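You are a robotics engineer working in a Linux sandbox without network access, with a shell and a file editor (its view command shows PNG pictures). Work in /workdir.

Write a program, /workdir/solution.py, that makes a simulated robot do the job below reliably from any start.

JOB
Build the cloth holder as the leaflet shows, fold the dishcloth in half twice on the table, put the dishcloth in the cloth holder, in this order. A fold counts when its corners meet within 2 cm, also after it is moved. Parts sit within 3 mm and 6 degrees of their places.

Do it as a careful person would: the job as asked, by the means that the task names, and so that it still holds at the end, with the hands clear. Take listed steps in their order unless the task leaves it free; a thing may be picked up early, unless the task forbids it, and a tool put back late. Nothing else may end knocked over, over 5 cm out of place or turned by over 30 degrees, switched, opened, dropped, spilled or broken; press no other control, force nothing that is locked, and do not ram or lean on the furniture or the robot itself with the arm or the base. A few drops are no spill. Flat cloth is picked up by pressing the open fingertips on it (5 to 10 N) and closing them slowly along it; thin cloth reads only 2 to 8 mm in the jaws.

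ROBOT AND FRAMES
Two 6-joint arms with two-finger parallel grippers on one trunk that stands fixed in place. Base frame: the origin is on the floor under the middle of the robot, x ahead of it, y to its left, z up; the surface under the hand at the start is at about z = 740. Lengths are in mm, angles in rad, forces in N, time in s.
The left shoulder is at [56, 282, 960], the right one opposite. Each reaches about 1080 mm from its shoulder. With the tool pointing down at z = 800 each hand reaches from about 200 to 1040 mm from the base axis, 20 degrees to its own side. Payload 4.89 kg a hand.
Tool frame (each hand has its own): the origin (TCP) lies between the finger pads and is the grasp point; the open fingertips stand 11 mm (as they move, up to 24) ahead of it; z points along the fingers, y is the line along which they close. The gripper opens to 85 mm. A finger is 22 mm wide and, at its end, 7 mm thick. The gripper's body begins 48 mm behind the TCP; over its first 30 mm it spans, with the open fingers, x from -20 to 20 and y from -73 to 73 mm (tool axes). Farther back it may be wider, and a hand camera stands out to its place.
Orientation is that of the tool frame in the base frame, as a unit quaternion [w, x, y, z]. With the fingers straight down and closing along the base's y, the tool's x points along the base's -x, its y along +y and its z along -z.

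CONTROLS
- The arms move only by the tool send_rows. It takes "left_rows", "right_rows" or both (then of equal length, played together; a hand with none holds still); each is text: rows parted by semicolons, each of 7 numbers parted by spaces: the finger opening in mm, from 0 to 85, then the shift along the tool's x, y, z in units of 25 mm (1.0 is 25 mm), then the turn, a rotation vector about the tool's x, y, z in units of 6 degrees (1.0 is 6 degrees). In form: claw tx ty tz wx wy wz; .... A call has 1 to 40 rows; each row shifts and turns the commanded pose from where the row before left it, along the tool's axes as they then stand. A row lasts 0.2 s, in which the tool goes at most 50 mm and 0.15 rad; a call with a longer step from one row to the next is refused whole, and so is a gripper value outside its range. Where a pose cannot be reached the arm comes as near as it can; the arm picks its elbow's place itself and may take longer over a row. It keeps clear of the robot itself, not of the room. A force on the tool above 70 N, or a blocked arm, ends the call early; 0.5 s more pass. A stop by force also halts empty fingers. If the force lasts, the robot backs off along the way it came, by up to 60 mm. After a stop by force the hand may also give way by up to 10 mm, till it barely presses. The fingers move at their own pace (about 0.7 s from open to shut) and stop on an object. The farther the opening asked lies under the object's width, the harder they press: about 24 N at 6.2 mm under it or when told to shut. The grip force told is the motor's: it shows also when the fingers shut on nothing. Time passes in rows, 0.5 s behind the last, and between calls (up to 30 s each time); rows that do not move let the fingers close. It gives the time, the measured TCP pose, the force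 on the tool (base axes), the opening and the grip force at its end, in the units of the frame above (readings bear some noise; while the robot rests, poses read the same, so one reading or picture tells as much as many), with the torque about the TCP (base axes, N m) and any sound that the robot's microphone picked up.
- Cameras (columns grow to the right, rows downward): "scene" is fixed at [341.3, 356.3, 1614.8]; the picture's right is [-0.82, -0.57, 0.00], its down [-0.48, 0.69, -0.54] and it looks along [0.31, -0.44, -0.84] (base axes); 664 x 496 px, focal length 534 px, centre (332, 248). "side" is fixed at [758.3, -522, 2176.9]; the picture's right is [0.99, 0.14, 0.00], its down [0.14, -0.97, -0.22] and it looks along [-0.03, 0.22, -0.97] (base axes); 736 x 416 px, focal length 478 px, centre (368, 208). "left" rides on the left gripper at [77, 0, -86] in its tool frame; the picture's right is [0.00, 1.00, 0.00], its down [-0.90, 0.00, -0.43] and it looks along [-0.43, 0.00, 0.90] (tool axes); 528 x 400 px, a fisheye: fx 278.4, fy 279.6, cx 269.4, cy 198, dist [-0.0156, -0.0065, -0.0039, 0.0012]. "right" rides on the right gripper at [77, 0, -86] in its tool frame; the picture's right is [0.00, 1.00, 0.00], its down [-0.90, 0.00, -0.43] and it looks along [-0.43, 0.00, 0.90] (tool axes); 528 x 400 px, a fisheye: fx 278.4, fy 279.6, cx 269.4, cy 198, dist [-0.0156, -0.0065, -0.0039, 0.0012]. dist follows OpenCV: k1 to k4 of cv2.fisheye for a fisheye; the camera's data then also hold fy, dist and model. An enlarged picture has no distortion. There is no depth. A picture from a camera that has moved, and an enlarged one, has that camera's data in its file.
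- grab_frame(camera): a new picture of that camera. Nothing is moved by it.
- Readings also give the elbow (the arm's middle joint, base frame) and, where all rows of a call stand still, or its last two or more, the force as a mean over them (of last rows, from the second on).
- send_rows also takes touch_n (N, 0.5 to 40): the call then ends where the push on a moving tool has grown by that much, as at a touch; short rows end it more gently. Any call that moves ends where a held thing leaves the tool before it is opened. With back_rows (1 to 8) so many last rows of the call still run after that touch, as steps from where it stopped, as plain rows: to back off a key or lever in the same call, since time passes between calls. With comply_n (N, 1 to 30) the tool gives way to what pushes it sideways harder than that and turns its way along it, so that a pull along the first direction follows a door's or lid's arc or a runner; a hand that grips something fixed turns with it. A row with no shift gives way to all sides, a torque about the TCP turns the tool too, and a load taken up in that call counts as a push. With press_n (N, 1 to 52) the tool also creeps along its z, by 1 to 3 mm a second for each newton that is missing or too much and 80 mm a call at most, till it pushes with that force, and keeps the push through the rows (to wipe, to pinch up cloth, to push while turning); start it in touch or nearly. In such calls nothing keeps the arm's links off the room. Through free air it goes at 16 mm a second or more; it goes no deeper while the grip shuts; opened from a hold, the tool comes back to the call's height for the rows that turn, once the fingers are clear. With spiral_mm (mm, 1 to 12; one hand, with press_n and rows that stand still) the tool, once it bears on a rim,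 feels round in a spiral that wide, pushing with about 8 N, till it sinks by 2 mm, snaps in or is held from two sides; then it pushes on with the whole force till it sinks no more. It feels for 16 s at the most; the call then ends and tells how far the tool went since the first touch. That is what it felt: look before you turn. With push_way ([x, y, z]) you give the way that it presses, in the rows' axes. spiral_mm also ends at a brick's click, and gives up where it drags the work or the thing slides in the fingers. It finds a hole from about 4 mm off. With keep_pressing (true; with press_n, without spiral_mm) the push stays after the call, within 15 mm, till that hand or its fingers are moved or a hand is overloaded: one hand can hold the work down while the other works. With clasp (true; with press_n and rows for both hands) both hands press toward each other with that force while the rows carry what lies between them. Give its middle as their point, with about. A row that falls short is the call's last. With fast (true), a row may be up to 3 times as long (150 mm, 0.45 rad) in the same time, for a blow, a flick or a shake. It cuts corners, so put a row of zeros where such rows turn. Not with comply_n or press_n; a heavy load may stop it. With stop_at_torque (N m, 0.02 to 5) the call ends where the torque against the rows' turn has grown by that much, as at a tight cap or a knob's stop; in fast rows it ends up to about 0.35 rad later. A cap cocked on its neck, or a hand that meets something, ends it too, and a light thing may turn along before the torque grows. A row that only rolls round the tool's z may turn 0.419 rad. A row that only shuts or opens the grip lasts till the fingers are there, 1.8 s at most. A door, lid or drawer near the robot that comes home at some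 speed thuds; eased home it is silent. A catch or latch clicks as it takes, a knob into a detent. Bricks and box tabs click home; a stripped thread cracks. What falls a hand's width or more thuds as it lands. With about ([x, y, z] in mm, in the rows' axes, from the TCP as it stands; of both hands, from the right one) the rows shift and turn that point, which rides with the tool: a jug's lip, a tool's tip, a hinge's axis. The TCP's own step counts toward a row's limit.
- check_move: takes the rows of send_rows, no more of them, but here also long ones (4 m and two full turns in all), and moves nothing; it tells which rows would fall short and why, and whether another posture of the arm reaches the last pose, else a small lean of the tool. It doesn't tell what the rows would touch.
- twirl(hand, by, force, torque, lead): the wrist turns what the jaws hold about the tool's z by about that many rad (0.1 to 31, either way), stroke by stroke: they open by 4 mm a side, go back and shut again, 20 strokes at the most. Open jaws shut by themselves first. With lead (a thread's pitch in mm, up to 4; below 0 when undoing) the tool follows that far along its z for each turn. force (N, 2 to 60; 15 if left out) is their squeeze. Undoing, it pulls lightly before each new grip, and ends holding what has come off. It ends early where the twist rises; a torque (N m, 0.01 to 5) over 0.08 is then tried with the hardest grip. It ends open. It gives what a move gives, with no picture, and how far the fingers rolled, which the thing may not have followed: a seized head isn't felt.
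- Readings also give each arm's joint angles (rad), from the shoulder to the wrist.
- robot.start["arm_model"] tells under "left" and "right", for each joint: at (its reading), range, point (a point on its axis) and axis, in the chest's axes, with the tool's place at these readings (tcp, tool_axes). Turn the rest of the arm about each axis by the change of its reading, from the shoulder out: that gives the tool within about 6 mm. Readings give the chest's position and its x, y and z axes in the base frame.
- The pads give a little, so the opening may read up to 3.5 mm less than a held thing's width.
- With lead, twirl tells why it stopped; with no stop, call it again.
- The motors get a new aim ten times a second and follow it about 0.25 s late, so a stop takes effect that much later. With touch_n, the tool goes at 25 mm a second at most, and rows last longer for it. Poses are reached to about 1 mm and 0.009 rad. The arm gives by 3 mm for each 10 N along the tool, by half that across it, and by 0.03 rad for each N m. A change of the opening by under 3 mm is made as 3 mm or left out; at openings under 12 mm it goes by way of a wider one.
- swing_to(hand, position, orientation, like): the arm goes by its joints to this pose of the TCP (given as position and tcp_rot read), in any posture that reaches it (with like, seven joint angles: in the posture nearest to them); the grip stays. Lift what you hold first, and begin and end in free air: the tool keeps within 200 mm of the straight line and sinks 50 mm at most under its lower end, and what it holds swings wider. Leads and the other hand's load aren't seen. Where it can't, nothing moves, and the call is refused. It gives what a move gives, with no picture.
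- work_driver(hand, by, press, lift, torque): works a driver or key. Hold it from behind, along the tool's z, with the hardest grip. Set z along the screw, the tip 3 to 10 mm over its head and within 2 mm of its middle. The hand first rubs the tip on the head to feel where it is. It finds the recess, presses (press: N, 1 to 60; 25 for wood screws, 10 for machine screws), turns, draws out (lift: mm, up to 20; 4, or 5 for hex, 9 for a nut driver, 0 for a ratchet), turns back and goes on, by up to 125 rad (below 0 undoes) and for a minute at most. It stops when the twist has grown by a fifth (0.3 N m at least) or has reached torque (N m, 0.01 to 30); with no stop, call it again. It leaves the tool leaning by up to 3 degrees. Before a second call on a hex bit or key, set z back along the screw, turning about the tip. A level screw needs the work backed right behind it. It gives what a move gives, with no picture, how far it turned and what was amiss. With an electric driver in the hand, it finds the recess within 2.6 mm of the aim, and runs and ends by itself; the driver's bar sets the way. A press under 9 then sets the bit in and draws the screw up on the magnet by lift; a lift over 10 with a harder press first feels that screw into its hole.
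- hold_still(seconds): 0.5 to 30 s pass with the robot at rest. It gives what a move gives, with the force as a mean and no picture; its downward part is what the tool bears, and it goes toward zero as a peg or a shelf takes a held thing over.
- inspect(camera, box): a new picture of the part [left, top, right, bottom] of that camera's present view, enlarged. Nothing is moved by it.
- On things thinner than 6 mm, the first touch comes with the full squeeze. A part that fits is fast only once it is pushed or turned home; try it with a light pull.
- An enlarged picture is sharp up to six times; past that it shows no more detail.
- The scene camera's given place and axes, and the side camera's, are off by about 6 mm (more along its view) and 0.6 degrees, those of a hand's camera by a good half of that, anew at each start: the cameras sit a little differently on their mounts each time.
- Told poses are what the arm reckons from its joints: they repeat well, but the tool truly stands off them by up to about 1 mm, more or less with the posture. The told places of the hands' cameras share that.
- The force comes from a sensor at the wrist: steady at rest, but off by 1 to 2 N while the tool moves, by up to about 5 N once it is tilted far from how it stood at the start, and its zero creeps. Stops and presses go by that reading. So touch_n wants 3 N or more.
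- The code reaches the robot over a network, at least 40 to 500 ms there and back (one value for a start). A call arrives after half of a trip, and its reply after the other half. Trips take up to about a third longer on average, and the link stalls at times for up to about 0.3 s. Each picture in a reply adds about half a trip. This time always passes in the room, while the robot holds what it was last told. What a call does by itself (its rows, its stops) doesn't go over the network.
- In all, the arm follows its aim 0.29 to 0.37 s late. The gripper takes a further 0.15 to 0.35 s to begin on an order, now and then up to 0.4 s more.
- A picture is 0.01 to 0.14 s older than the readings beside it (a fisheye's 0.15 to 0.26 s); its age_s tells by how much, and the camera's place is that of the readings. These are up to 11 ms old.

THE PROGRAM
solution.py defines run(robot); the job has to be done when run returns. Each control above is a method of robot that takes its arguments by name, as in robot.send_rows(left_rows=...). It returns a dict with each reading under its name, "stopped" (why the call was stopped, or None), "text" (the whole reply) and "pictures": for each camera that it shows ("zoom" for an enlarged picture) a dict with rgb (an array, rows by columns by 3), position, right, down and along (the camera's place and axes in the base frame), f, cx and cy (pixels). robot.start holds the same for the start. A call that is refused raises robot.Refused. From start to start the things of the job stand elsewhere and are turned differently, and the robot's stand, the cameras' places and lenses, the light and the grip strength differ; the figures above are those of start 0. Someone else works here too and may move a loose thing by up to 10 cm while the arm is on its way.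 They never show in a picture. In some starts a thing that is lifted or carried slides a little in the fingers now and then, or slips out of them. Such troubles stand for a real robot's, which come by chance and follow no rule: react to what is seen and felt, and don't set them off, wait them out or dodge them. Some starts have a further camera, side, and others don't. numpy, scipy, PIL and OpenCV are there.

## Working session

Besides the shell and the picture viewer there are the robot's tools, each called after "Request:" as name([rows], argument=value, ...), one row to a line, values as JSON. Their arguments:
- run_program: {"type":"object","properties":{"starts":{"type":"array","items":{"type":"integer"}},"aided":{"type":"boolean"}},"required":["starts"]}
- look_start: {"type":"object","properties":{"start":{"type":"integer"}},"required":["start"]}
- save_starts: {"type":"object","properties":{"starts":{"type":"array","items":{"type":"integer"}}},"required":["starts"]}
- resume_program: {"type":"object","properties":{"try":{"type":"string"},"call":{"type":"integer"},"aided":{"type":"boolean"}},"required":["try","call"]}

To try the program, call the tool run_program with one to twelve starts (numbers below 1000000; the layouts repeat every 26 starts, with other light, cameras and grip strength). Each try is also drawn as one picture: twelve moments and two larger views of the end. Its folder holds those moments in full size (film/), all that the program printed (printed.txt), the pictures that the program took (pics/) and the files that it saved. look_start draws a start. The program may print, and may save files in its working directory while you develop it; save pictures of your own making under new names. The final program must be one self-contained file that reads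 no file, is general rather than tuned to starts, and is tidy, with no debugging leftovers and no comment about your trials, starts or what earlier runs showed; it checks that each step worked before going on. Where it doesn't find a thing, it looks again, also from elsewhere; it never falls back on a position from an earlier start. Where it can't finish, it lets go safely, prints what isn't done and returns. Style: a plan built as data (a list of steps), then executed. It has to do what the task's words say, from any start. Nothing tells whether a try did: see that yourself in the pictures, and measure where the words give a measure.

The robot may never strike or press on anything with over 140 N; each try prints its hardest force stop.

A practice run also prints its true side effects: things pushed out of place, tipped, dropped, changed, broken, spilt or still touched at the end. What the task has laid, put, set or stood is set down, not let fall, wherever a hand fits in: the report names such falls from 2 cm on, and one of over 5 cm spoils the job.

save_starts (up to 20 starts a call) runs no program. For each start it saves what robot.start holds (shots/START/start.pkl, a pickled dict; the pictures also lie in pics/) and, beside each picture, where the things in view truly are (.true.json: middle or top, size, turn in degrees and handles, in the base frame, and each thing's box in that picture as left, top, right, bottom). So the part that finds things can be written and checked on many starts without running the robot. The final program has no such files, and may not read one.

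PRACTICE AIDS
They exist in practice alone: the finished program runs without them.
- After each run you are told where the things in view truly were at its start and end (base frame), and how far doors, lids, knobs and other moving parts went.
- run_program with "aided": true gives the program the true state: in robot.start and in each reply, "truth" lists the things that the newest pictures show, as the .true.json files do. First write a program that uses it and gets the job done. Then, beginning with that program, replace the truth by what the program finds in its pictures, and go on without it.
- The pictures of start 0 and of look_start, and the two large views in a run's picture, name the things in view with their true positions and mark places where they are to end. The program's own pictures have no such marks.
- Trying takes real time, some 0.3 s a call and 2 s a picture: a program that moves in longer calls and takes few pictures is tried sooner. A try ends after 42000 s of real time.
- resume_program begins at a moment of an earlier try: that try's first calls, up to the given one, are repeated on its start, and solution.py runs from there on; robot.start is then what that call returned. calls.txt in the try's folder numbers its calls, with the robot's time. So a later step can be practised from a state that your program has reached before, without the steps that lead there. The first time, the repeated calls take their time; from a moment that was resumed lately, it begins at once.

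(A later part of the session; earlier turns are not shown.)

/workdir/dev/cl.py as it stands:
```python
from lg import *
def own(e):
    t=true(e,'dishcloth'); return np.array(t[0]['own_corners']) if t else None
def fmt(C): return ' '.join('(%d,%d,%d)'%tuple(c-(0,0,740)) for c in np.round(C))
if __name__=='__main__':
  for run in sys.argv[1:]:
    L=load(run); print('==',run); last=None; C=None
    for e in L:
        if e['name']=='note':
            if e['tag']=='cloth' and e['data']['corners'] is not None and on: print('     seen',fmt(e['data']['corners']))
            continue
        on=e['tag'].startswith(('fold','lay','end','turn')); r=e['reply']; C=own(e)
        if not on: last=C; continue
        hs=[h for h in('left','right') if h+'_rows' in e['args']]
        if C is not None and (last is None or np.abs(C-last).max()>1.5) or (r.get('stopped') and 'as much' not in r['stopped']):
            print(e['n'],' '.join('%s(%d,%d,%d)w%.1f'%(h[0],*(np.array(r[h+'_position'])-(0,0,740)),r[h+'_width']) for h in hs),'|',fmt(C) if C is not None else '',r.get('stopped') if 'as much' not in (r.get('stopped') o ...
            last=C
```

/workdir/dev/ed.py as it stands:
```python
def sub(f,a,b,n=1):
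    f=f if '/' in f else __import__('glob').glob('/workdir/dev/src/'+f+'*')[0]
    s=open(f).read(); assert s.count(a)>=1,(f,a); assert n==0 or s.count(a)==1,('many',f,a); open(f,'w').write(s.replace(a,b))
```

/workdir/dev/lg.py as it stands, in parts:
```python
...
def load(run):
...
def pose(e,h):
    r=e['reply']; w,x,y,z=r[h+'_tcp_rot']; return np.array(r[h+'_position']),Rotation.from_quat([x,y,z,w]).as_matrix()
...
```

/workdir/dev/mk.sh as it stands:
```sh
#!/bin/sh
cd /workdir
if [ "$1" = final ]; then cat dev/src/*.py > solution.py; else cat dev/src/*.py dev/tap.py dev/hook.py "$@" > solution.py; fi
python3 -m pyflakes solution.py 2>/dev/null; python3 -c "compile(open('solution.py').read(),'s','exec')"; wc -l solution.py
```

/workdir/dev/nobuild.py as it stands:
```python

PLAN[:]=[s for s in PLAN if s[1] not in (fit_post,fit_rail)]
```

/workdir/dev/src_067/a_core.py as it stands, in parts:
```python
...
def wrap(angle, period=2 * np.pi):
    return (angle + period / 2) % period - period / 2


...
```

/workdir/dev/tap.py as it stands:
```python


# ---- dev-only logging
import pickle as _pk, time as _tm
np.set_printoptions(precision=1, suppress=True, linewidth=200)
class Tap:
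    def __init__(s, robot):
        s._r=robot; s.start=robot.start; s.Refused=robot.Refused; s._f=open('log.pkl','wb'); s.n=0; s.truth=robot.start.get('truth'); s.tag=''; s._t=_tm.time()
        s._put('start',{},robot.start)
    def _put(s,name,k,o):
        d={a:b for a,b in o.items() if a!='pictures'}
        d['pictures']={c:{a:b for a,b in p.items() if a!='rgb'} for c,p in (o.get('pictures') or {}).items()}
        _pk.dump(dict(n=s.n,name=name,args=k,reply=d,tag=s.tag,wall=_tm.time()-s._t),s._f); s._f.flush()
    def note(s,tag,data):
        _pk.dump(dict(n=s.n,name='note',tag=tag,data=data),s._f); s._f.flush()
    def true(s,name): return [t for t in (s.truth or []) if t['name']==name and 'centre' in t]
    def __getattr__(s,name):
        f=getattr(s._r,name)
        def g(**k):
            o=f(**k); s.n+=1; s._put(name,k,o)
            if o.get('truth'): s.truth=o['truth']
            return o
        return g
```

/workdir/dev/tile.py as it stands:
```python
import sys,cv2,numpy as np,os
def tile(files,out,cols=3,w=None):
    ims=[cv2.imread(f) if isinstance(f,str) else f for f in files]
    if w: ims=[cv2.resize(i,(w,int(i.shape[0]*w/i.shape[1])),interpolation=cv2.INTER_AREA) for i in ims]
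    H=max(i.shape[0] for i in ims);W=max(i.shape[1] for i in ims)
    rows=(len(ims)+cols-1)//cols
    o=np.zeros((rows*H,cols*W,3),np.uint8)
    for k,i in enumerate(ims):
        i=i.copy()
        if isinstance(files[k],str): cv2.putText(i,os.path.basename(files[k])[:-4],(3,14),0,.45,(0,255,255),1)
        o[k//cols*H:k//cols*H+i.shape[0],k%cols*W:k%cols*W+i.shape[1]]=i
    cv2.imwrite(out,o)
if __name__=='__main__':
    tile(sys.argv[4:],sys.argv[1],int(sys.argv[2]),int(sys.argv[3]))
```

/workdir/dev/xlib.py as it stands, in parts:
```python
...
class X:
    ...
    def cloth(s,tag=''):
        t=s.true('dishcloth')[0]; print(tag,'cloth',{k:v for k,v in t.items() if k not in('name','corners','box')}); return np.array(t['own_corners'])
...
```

```bash
cd /workdir/dev; cat > f12.py <<'EOF'
from lg import *
from cl import own
from scipy.spatial.transform import Rotation as Ro
G={}
for run in sorted(sum((glob.glob('/workdir/runs/'+a+'_*') for a in sys.argv[1:]),[])):
    try: L=load(run)
    except Exception: continue
    R=[e for e in L if e['name']!='note']
    def first(tag):
        for e in R:
            if e['tag'].startswith(tag) and own(e) is not None: return own(e)
    a,f,b,c=first('turn its end'),first('turn its cor'),first('lay it'),first('take the')
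    if any(x is None for x in (a,f,b,c)): continue
    tw=0
    for k,e in enumerate(R):
        if e['tag'].startswith('turn its cor') and e['args'].get('press_n')==4:
            tw+=Ro.from_matrix(pose(e,'right')[1]@pose(R[k-1],'right')[1].T).as_rotvec()[2]
    k=[k for k,e in enumerate(R) if e['tag'].startswith('lay it') and 'left_rows' in e['args'] and e['reply']['left_width']<20][0]
    g=own(R[k-4])
    rel=lambda C,s=1:(s*(C[[0,2,1]]-C[3]))[:,:2].ravel()
    d=lambda C:max(np.hypot(*(p-q)[:2]) for p in C for q in C)
    row=np.hstack([(a[3]-a[0])[:2],(a[2]-a[1])[:2],rel(f,-1),rel(b),rel(g),rel(c),d(f),d(b),d(g),d(c)])
    G.setdefault(np.sign(tw),[]).append((run[-13:],row))
F='L(%3.0f,%3.0f) R(%3.0f,%3.0f)'+' | b(%3.0f,%3.0f) 3(%3.0f,%3.0f) t(%3.0f,%3.0f)'*4+' max %2.0f %2.0f %2.0f %2.0f'
for s,rows in G.items():
    print('turn',s)
    for n,r in rows: print(n[:3]+n[-5:],F%tuple(r))
    print('mean    ',F%tuple(np.mean([r for n,r in rows],0)));print('sd      ',F%tuple(np.std([r for n,r in rows],0)))
EOF
python f12.py 063 067 068 069
```

```text
turn -1.0
063t1003 L(  1,  0) R( -5, 11) | b(  1, -0) 3( -4,  2) t(  7,  9) | b(  1, -1) 3( -5,  3) t(  7, 10) | b(  2, -2) 3( -5,  2) t(  7,  8) | b(  8,  2) 3( -6,  1) t(  5,  3) max 13 14 13 14
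067t1015 L(  5,  3) R(  0, 13) | b(  3, -4) 3( -3, -1) t(  5,  5) | b(  3, -6) 3( -3, -1) t(  5,  4) | b(  4, -5) 3( -3,  0) t(  5,  4) | b(  9, -3) 3( -4,  0) t(  3,  0) max 10 10  9 13
067t1018 L(  2,  1) R( -4, 13) | b(  1, -1) 3( -5,  3) t(  5,  8) | b(  2, -2) 3( -6,  2) t(  4,  8) | b(  2, -3) 3( -5,  2) t(  5,  7) | b(  8, -1) 3( -6,  1) t(  4,  2) max 11 12 11 14
067t1022 L(  4,  3) R( -4, 14) | b(  2, -3) 3( -6,  3) t(  3, 10) | b(  3, -4) 3( -7,  2) t(  2, 11) | b(  4, -4) 3( -6,  3) t(  4, 10) | b(  6, -1) 3(-10,  5) t(  0,  9) max 13 15 14 17
067t1023 L(  2,  3) R( -5, 14) | b(  3, -1) 3( -3, -0) t(  8,  8) | b(  3, -2) 3( -4,  0) t(  6,  9) | b(  4, -3) 3( -4,  0) t(  7,  8) | b( 10,  0) 3( -6,  0) t(  4,  4) max 14 13 14 16
069t1001 L(  6,  3) R( -4, 12) | b(  3, -6) 3( -8,  1) t(  1,  9) | b(  4, -7) 3( -9,  0) t(  0, 10) | b(  3, -7) 3( -8,  1) t(  1,  9) | b( -2, 16) 3(-12,  2) t( -4,  6) max 15 17 16 17
069t1002 L( -1, -5) R(  4,  7) | b( -5,  2) 3( -2, -6) t( 11,  2) | b( -5,  1) 3( -2, -6) t( 12,  0) | b( -1,  2) 3( -3, -5) t( 11, -2) | b(  2,  3) 3( -5, -6) t(  9, -7) max 16 17 14 14
069t1003 L(  0, -1) R( -1, 12) | b( -1, -0) 3( -5,  6) t(  8, 12) | b(  1,  1) 3( -6,  6) t(  7, 12) | b(  1,  0) 3( -5,  6) t(  7, 11) | b(  7,  4) 3( -5,  7) t(  6,  5) max 15 14 13 12
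mean     L(  2,  1) R( -2, 12) | b(  1, -2) 3( -4,  1) t(  6,  8) | b(  2, -2) 3( -5,  1) t(  5,  8) | b(  2, -3) 3( -5,  1) t(  6,  7) | b(  6,  2) 3( -7,  1) t(  3,  3) max 13 14 13 15
sd       L(  2,  3) R(  3,  2) | b(  3,  2) 3(  2,  3) t(  3,  3) | b(  3,  3) 3(  2,  3) t(  3,  4) | b(  2,  3) 3(  2,  3) t(  3,  4) | b(  4,  6) 3(  3,  4) t(  4,  4) max  2  2  2  2
turn 1.0
063t1004 L( -8, -5) R( -5, 11) | b( -3,  9) 3( -3, -0) t(  5,  6) | b( -1,  9) 3( -2, -1) t(  9,  2) | b(  0,  9) 3( -2, -1) t(  9,  1) | b( 10,  9) 3( -4, -1) t(  5, -2) max 10 12 12 17
063t1008 L(  2,  0) R( -1, 13) | b( -0, -2) 3( -6,  4) t(  6,  8) | b( -1, -2) 3( -5,  5) t(  9,  2) | b(  0, -1) 3( -5,  6) t(  8,  3) | b(  6,  1) 3( -7,  2) t(  6, -1) max 13 14 13 13
063t1011 L(  1, -1) R(  1, 16) | b( -2, -0) 3( -2,  1) t(  7,  6) | b( -2,  0) 3(  0,  0) t( 12,  0) | b( -1, -1) 3(  0, -1) t( 10, -2) | b(  3,  1) 3( -4, -1) t(  8, -6) max 11 14 11 13
067t1012 L(  3,  2) R( -2, 13) | b(  2, -2) 3( -6,  5) t(  3, 11) | b(  2, -2) 3( -4,  4) t(  7,  7) | b(  2, -2) 3( -4,  4) t(  7,  6) | b(  8,  2) 3( -5,  3) t(  3,  3) max 13 11 11 13
067t1013 L(  0,  0) R( -4, 11) | b( -0,  1) 3( -1, -1) t( 10,  6) | b(  0,  0) 3(  1, -4) t( 14,  0) | b(  2,  1) 3(  1, -4) t( 13,  0) | b(  8,  3) 3(  0, -4) t( 12, -3) max 13 14 13 12
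067t1014 L(  4,  0) R(  1, 10) | b(  1, -3) 3( -1, -3) t(  9, -0) | b(  0, -3) 3( -1, -4) t( 11, -5) | b(  1, -3) 3( -1, -5) t( 11, -6) | b(  5, -1) 3( -3, -6) t(  8,-10) max 10 12 13 13
067t1016 L(  2,  0) R( -2, 12) | b( -0, -1) 3( -3, -4) t(  6,  3) | b( -1, -2) 3( -4, -5) t(  8, -3) | b(  0, -1) 3( -3, -5) t(  8, -3) | b(  1,  1) 3( -7, -5) t(  6, -6) max 11 12 11 13
067t1017 L(  2,  2) R( -3, 11) | b(  3, -2) 3( -2, -2) t(  9,  5) | b(  2, -3) 3( -1, -3) t( 12,  0) | b(  3, -3) 3( -2, -3) t( 11, -1) | b(  5,  1) 3( -3, -3) t( 10, -5) max 13 13 13 13
067t1021 L(  4,  1) R(  0, 13) | b(  1, -5) 3(  1, -3) t( 10, -0) | b(  0, -5) 3(  2, -5) t( 13, -5) | b(  2, -5) 3(  3, -5) t( 13, -5) | b(  9, -4) 3(  1, -6) t( 12, -9) max 10 14 14 15
068t1020 L(  0, -5) R(  3,  7) | b( -6, -0) 3( -5, -4) t( 10,  1) | b( -5,  1) 3( -4, -5) t( 14, -6) | b( -3,  1) 3( -3, -4) t( 13, -6) | b(  4,  3) 3( -4, -4) t( 12,-11) max 16 20 17 17
069t1000 L( -2, -3) R( -1,  8) | b( -4,  2) 3( -4, -3) t( 10,  3) | b( -3,  3) 3( -1, -4) t( 15, -3) | b( -1,  3) 3( -1, -4) t( 14, -4) | b(  9,  3) 3( -2, -3) t( 13, -7) max 15 19 17 16
069t1004 L( -8, -8) R( -3, 12) | b( -7,  9) 3( -5, -1) t(  6,  8) | b( -4, 10) 3( -3,  0) t( 11,  3) | b( -2, 10) 3( -3, -1) t( 11,  2) | b(  5, 10) 3( -6, -1) t(  6, -3) max 14 17 15 16
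069t1005 L(  7,  2) R( -6, 15) | b(  3, -6) 3( -5, -0) t(  1, 10) | b(  2, -7) 3( -3,  0) t(  6,  7) | b(  3, -7) 3( -4, -1) t(  5,  6) | b( 13, -5) 3( -3, -2) t(  3,  3) max 16 15 13 16
069t1006 L(  0, -4) R(  5, 10) | b( -5,  1) 3( -2, -6) t( 11,  2) | b( -5,  1) 3( -2, -7) t( 13, -6) | b( -3,  2) 3( -2, -6) t( 12, -6) | b(  4,  1) 3( -3, -6) t( 11,-10) max 16 19 17 15
069t1007 L( -5, -1) R(-10, 12) | b( -1,  6) 3(  2, -1) t( 10,  7) | b(  2,  6) 3(  4, -3) t( 16,  1) | b(  5,  6) 3(  4, -4) t( 16,  0) | b( 12,  9) 3(  2, -3) t( 15, -1) max 12 16 16 16
069t1008 L(  2, -2) R(  3, 11) | b( -2, -1) 3( -5,  2) t(  9,  3) | b( -2, -1) 3( -2, -3) t( 12, -3) | b( -1, -1) 3( -2, -3) t( 11, -4) | b(  2,  1) 3( -6, -3) t(  8, -8) max 14 14 13 15
069t1009 L(  2,  1) R( -2, 13) | b(  1, -1) 3( -2, -0) t(  8,  6) | b(  1, -1) 3( -1, -1) t( 12,  1) | b(  1, -2) 3( -2, -2) t( 11,  0) | b(  6,  1) 3( -3, -2) t(  9, -3) max 12 13 13 12
069t1010 L(  5,  3) R( -9, 14) | b(  5, -4) 3( -0,  1) t(  6, 12) | b(  4, -4) 3(  2,  0) t( 12,  7) | b(  5, -5) 3(  2, -1) t( 11,  6) | b( 14, -3) 3(  1, -3) t(  7,  3) max 16 14 13 14
069t1011 L(-10,-10) R(  2,  8) | b( -9,  9) 3( -6, -2) t(  9,  1) | b( -4, 11) 3( -2, -2) t( 14, -7) | b( -3, 10) 3( -3, -2) t( 13, -7) | b(  8, 10) 3( -4, -2) t( 10,-10) max 20 25 23 20
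mean     L(  0, -1) R( -2, 12) | b( -1,  1) 3( -3, -1) t(  8,  5) | b( -1,  1) 3( -1, -2) t( 12, -0) | b(  1,  1) 3( -1, -2) t( 11, -1) | b(  7,  2) 3( -3, -3) t(  9, -5) max 13 15 14 15
sd       L(  5,  3) R(  4,  2) | b(  4,  4) 3(  2,  3) t(  3,  4) | b(  3,  5) 3(  2,  3) t(  3,  4) | b(  2,  5) 3(  2,  3) t(  3,  4) | b(  4,  4) 3(  3,  2) t(  3,  4) max  2  3  3  2
```

```bash
cd /workdir/dev; python cl.py 069_start1004 | head -12 | cut -c1-140;  python cl.py 069_start1009 | head -14 | cut -c1-140; for s in 1011 1004 1009; do grep -n "inspect" ../runs/069_start$s/calls.txt | tail -12 | cut -c1-60 | head -4;  ls ../runs/069_start$s/pics | grep png | tail -14 | tr '\n' ' '; echo; done
```

```text
== 069_start1004
     seen (498,27,5) (496,-275,5) (803,-284,5) (805,21,5)
34 l(470,-3,27)w19.6 r(473,-262,27)w20.4 | (450,21,2) (452,-286,4) (755,-288,3) (754,15,3) 
35 l(471,-2,147)w19.6 | (449,17,3) (452,-286,4) (755,-288,3) (753,15,3) 
     seen (447,16,5) (449,-286,5) (756,-288,5) (754,16,5)
44 l(736,-8,27)w7.6 r(737,-263,27)w7.3 | (474,22,3) (470,-281,5) (741,-280,2) (739,6,2) 
45 l(483,-6,38)w6.4 r(507,-243,38)w3.9 | (464,21,3) (475,-280,5) (522,-259,19) (499,8,20) 
46 l(483,-6,38)w30.5 r(507,-243,38)w30.0 | (465,21,3) (475,-280,5) (532,-261,22) (506,12,29) 
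47 l(430,-5,103)w30.5 r(453,-244,103)w30.0 | (465,22,3) (475,-280,5) (472,-268,16) (457,14,14) 
     seen (454,19,14) (470,-269,14) (625,-285,14) (609,23,14)
54 r(598,-131,20)w80.4 | (741,-51,3) (448,-72,5) (459,-67,16) (732,-43,14) 
55 r(598,-131,148)w80.1 | (743,-51,3) (447,-72,5) (459,-68,16) (734,-44,14) 
== 069_start1009
     seen (540,177,5) (546,-117,5) (854,-127,5) (846,180,5)
54 l(525,144,28)w19.5 r(523,-114,27)w20.0 | (502,166,2) (502,-139,4) (806,-144,3) (806,159,3) 
55 l(524,145,148)w19.5 | (502,163,3) (502,-139,4) (805,-144,3) (806,159,3) 
     seen (501,164,5) (500,-139,5) (809,-145,5) (809,162,5)
63 l(792,136,26)w6.8 r(791,-121,26)w6.8 | (521,164,3) (522,-138,5) (794,-143,3) (794,155,4) 
64 l(537,142,38)w5.5 r(559,-97,38)w5.5 | (519,164,3) (523,-138,5) (575,-118,20) (551,161,19) 
65 l(537,142,38)w29.5 r(559,-97,38)w29.5 | (519,164,3) (524,-138,5) (585,-103,24) (528,161,33) 
66 l(484,142,104)w29.5 r(506,-97,104)w29.5 | (519,164,3) (524,-138,5) (522,-125,20) (521,165,14) 
     seen (520,167,14) (519,-126,14) (673,-148,14) (673,164,14)
73 r(649,14,19)w80.8 | (790,105,3) (494,74,5) (507,78,20) (790,103,14) 
     seen (505,81,14) (501,-74,14) (803,-48,14) (794,106,14)
     seen (505,81,14) (500,-74,14) (802,-48,14) (793,106,14)
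82 r(636,4,23)w70.5 | (778,107,3) (476,76,5) (488,80,19) (778,105,14) 
67:67 196.0 s inspect
74:74 216.1 s inspect
76:76 218.7 s inspect
83:83 237.8 s inspect
065_zoom.png 079_zoom.png 092_zoom.png 101_zoom.png 103_zoom.png 111_zoom.png 126_zoom.png 134_zoom.png 142_zoom.png 146_zoom.png 151_zoom.png 158_zoom.png 162_zoom.png 174_zoom.png 
50:50 131.3 s inspect
57:57 149.7 s inspect
59:59 151.8 s inspect
66:66 169.1 s inspect
037_zoom.png 051_zoom.png 067_zoom.png 076_zoom.png 078_zoom.png 087_zoom.png 105_zoom.png 113_zoom.png 121_zoom.png 125_zoom.png 128_zoom.png 136_zoom.png 140_zoom.png 153_zoom.png 
69:69 181.3 s inspect
76:76 200.4 s inspect
78:78 202.6 s inspect
85:85 220.4 s inspect
064_zoom.png 078_zoom.png 092_zoom.png 100_zoom.png 103_zoom.png 111_zoom.png 126_zoom.png 134_zoom.png 142_zoom.png 146_zoom.png 151_zoom.png 158_zoom.png 162_zoom.png 175_zoom.png 
```

```bash
cd /workdir/runs; python ../dev/tile.py /workdir/view/a.png 3 480 069_start1011/pics/079_zoom.png 069_start1004/pics/051_zoom.png 069_start1009/pics/078_zoom.png 069_start1011/pics/092_zoom.png 069_start1004/pics/067_zoom.png 069_start1009/pics/092_zoom.png
```

```text
(no output)
```

View /workdir/view/a.png

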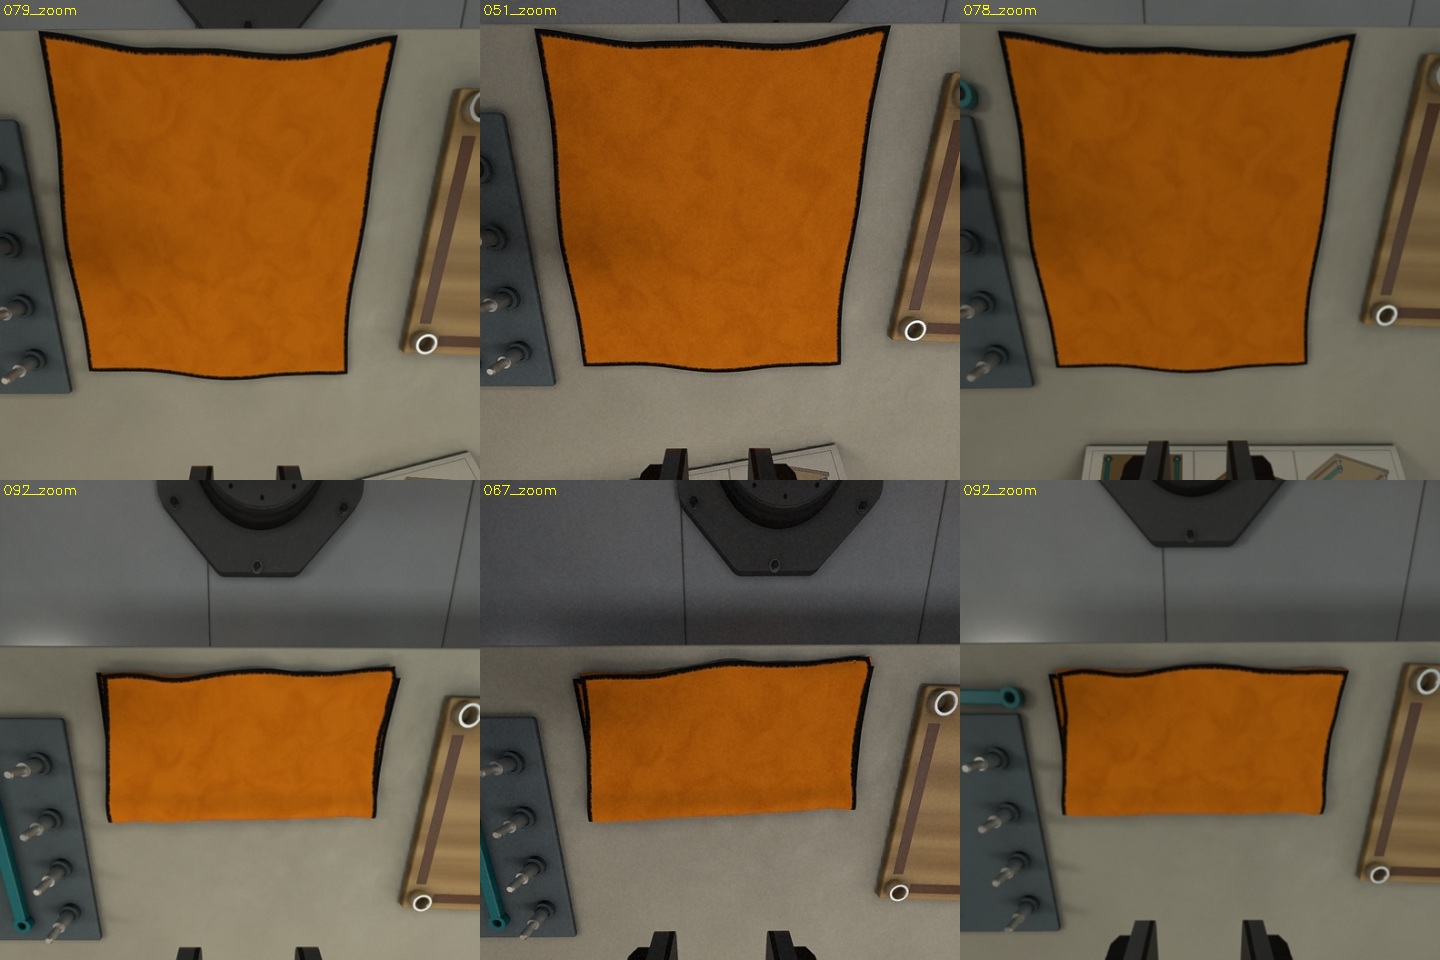

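```bash
cd /workdir/dev; python - <<'EOF'
from ed import sub
sub('e_',"far_left + frame @ (-18, -24, 0), 'right': far_right + frame @ (-18, 24, 0)","far_left + frame @ (-16, -24, 0), 'right': far_right + frame @ (-17, 24, 0)")
sub('e_',"(50, -22, 17), 'right': near_right + frame @ (72, 42, 17)","(48, -22, 17), 'right': near_right + frame @ (72, 42, 17)")
sub('e_',"        quarters = np.round(wrap(open_side - cloth.open_side + cloth.yaw) / (np.pi / 2))\n","        quarters = wrap(np.round((open_side - cloth.open_side + cloth.yaw) / (np.pi / 2)), 4)\n")
EOF
cd ..; dev/mk.sh dev/nobuild.py
```

```text
1560 solution.py
```

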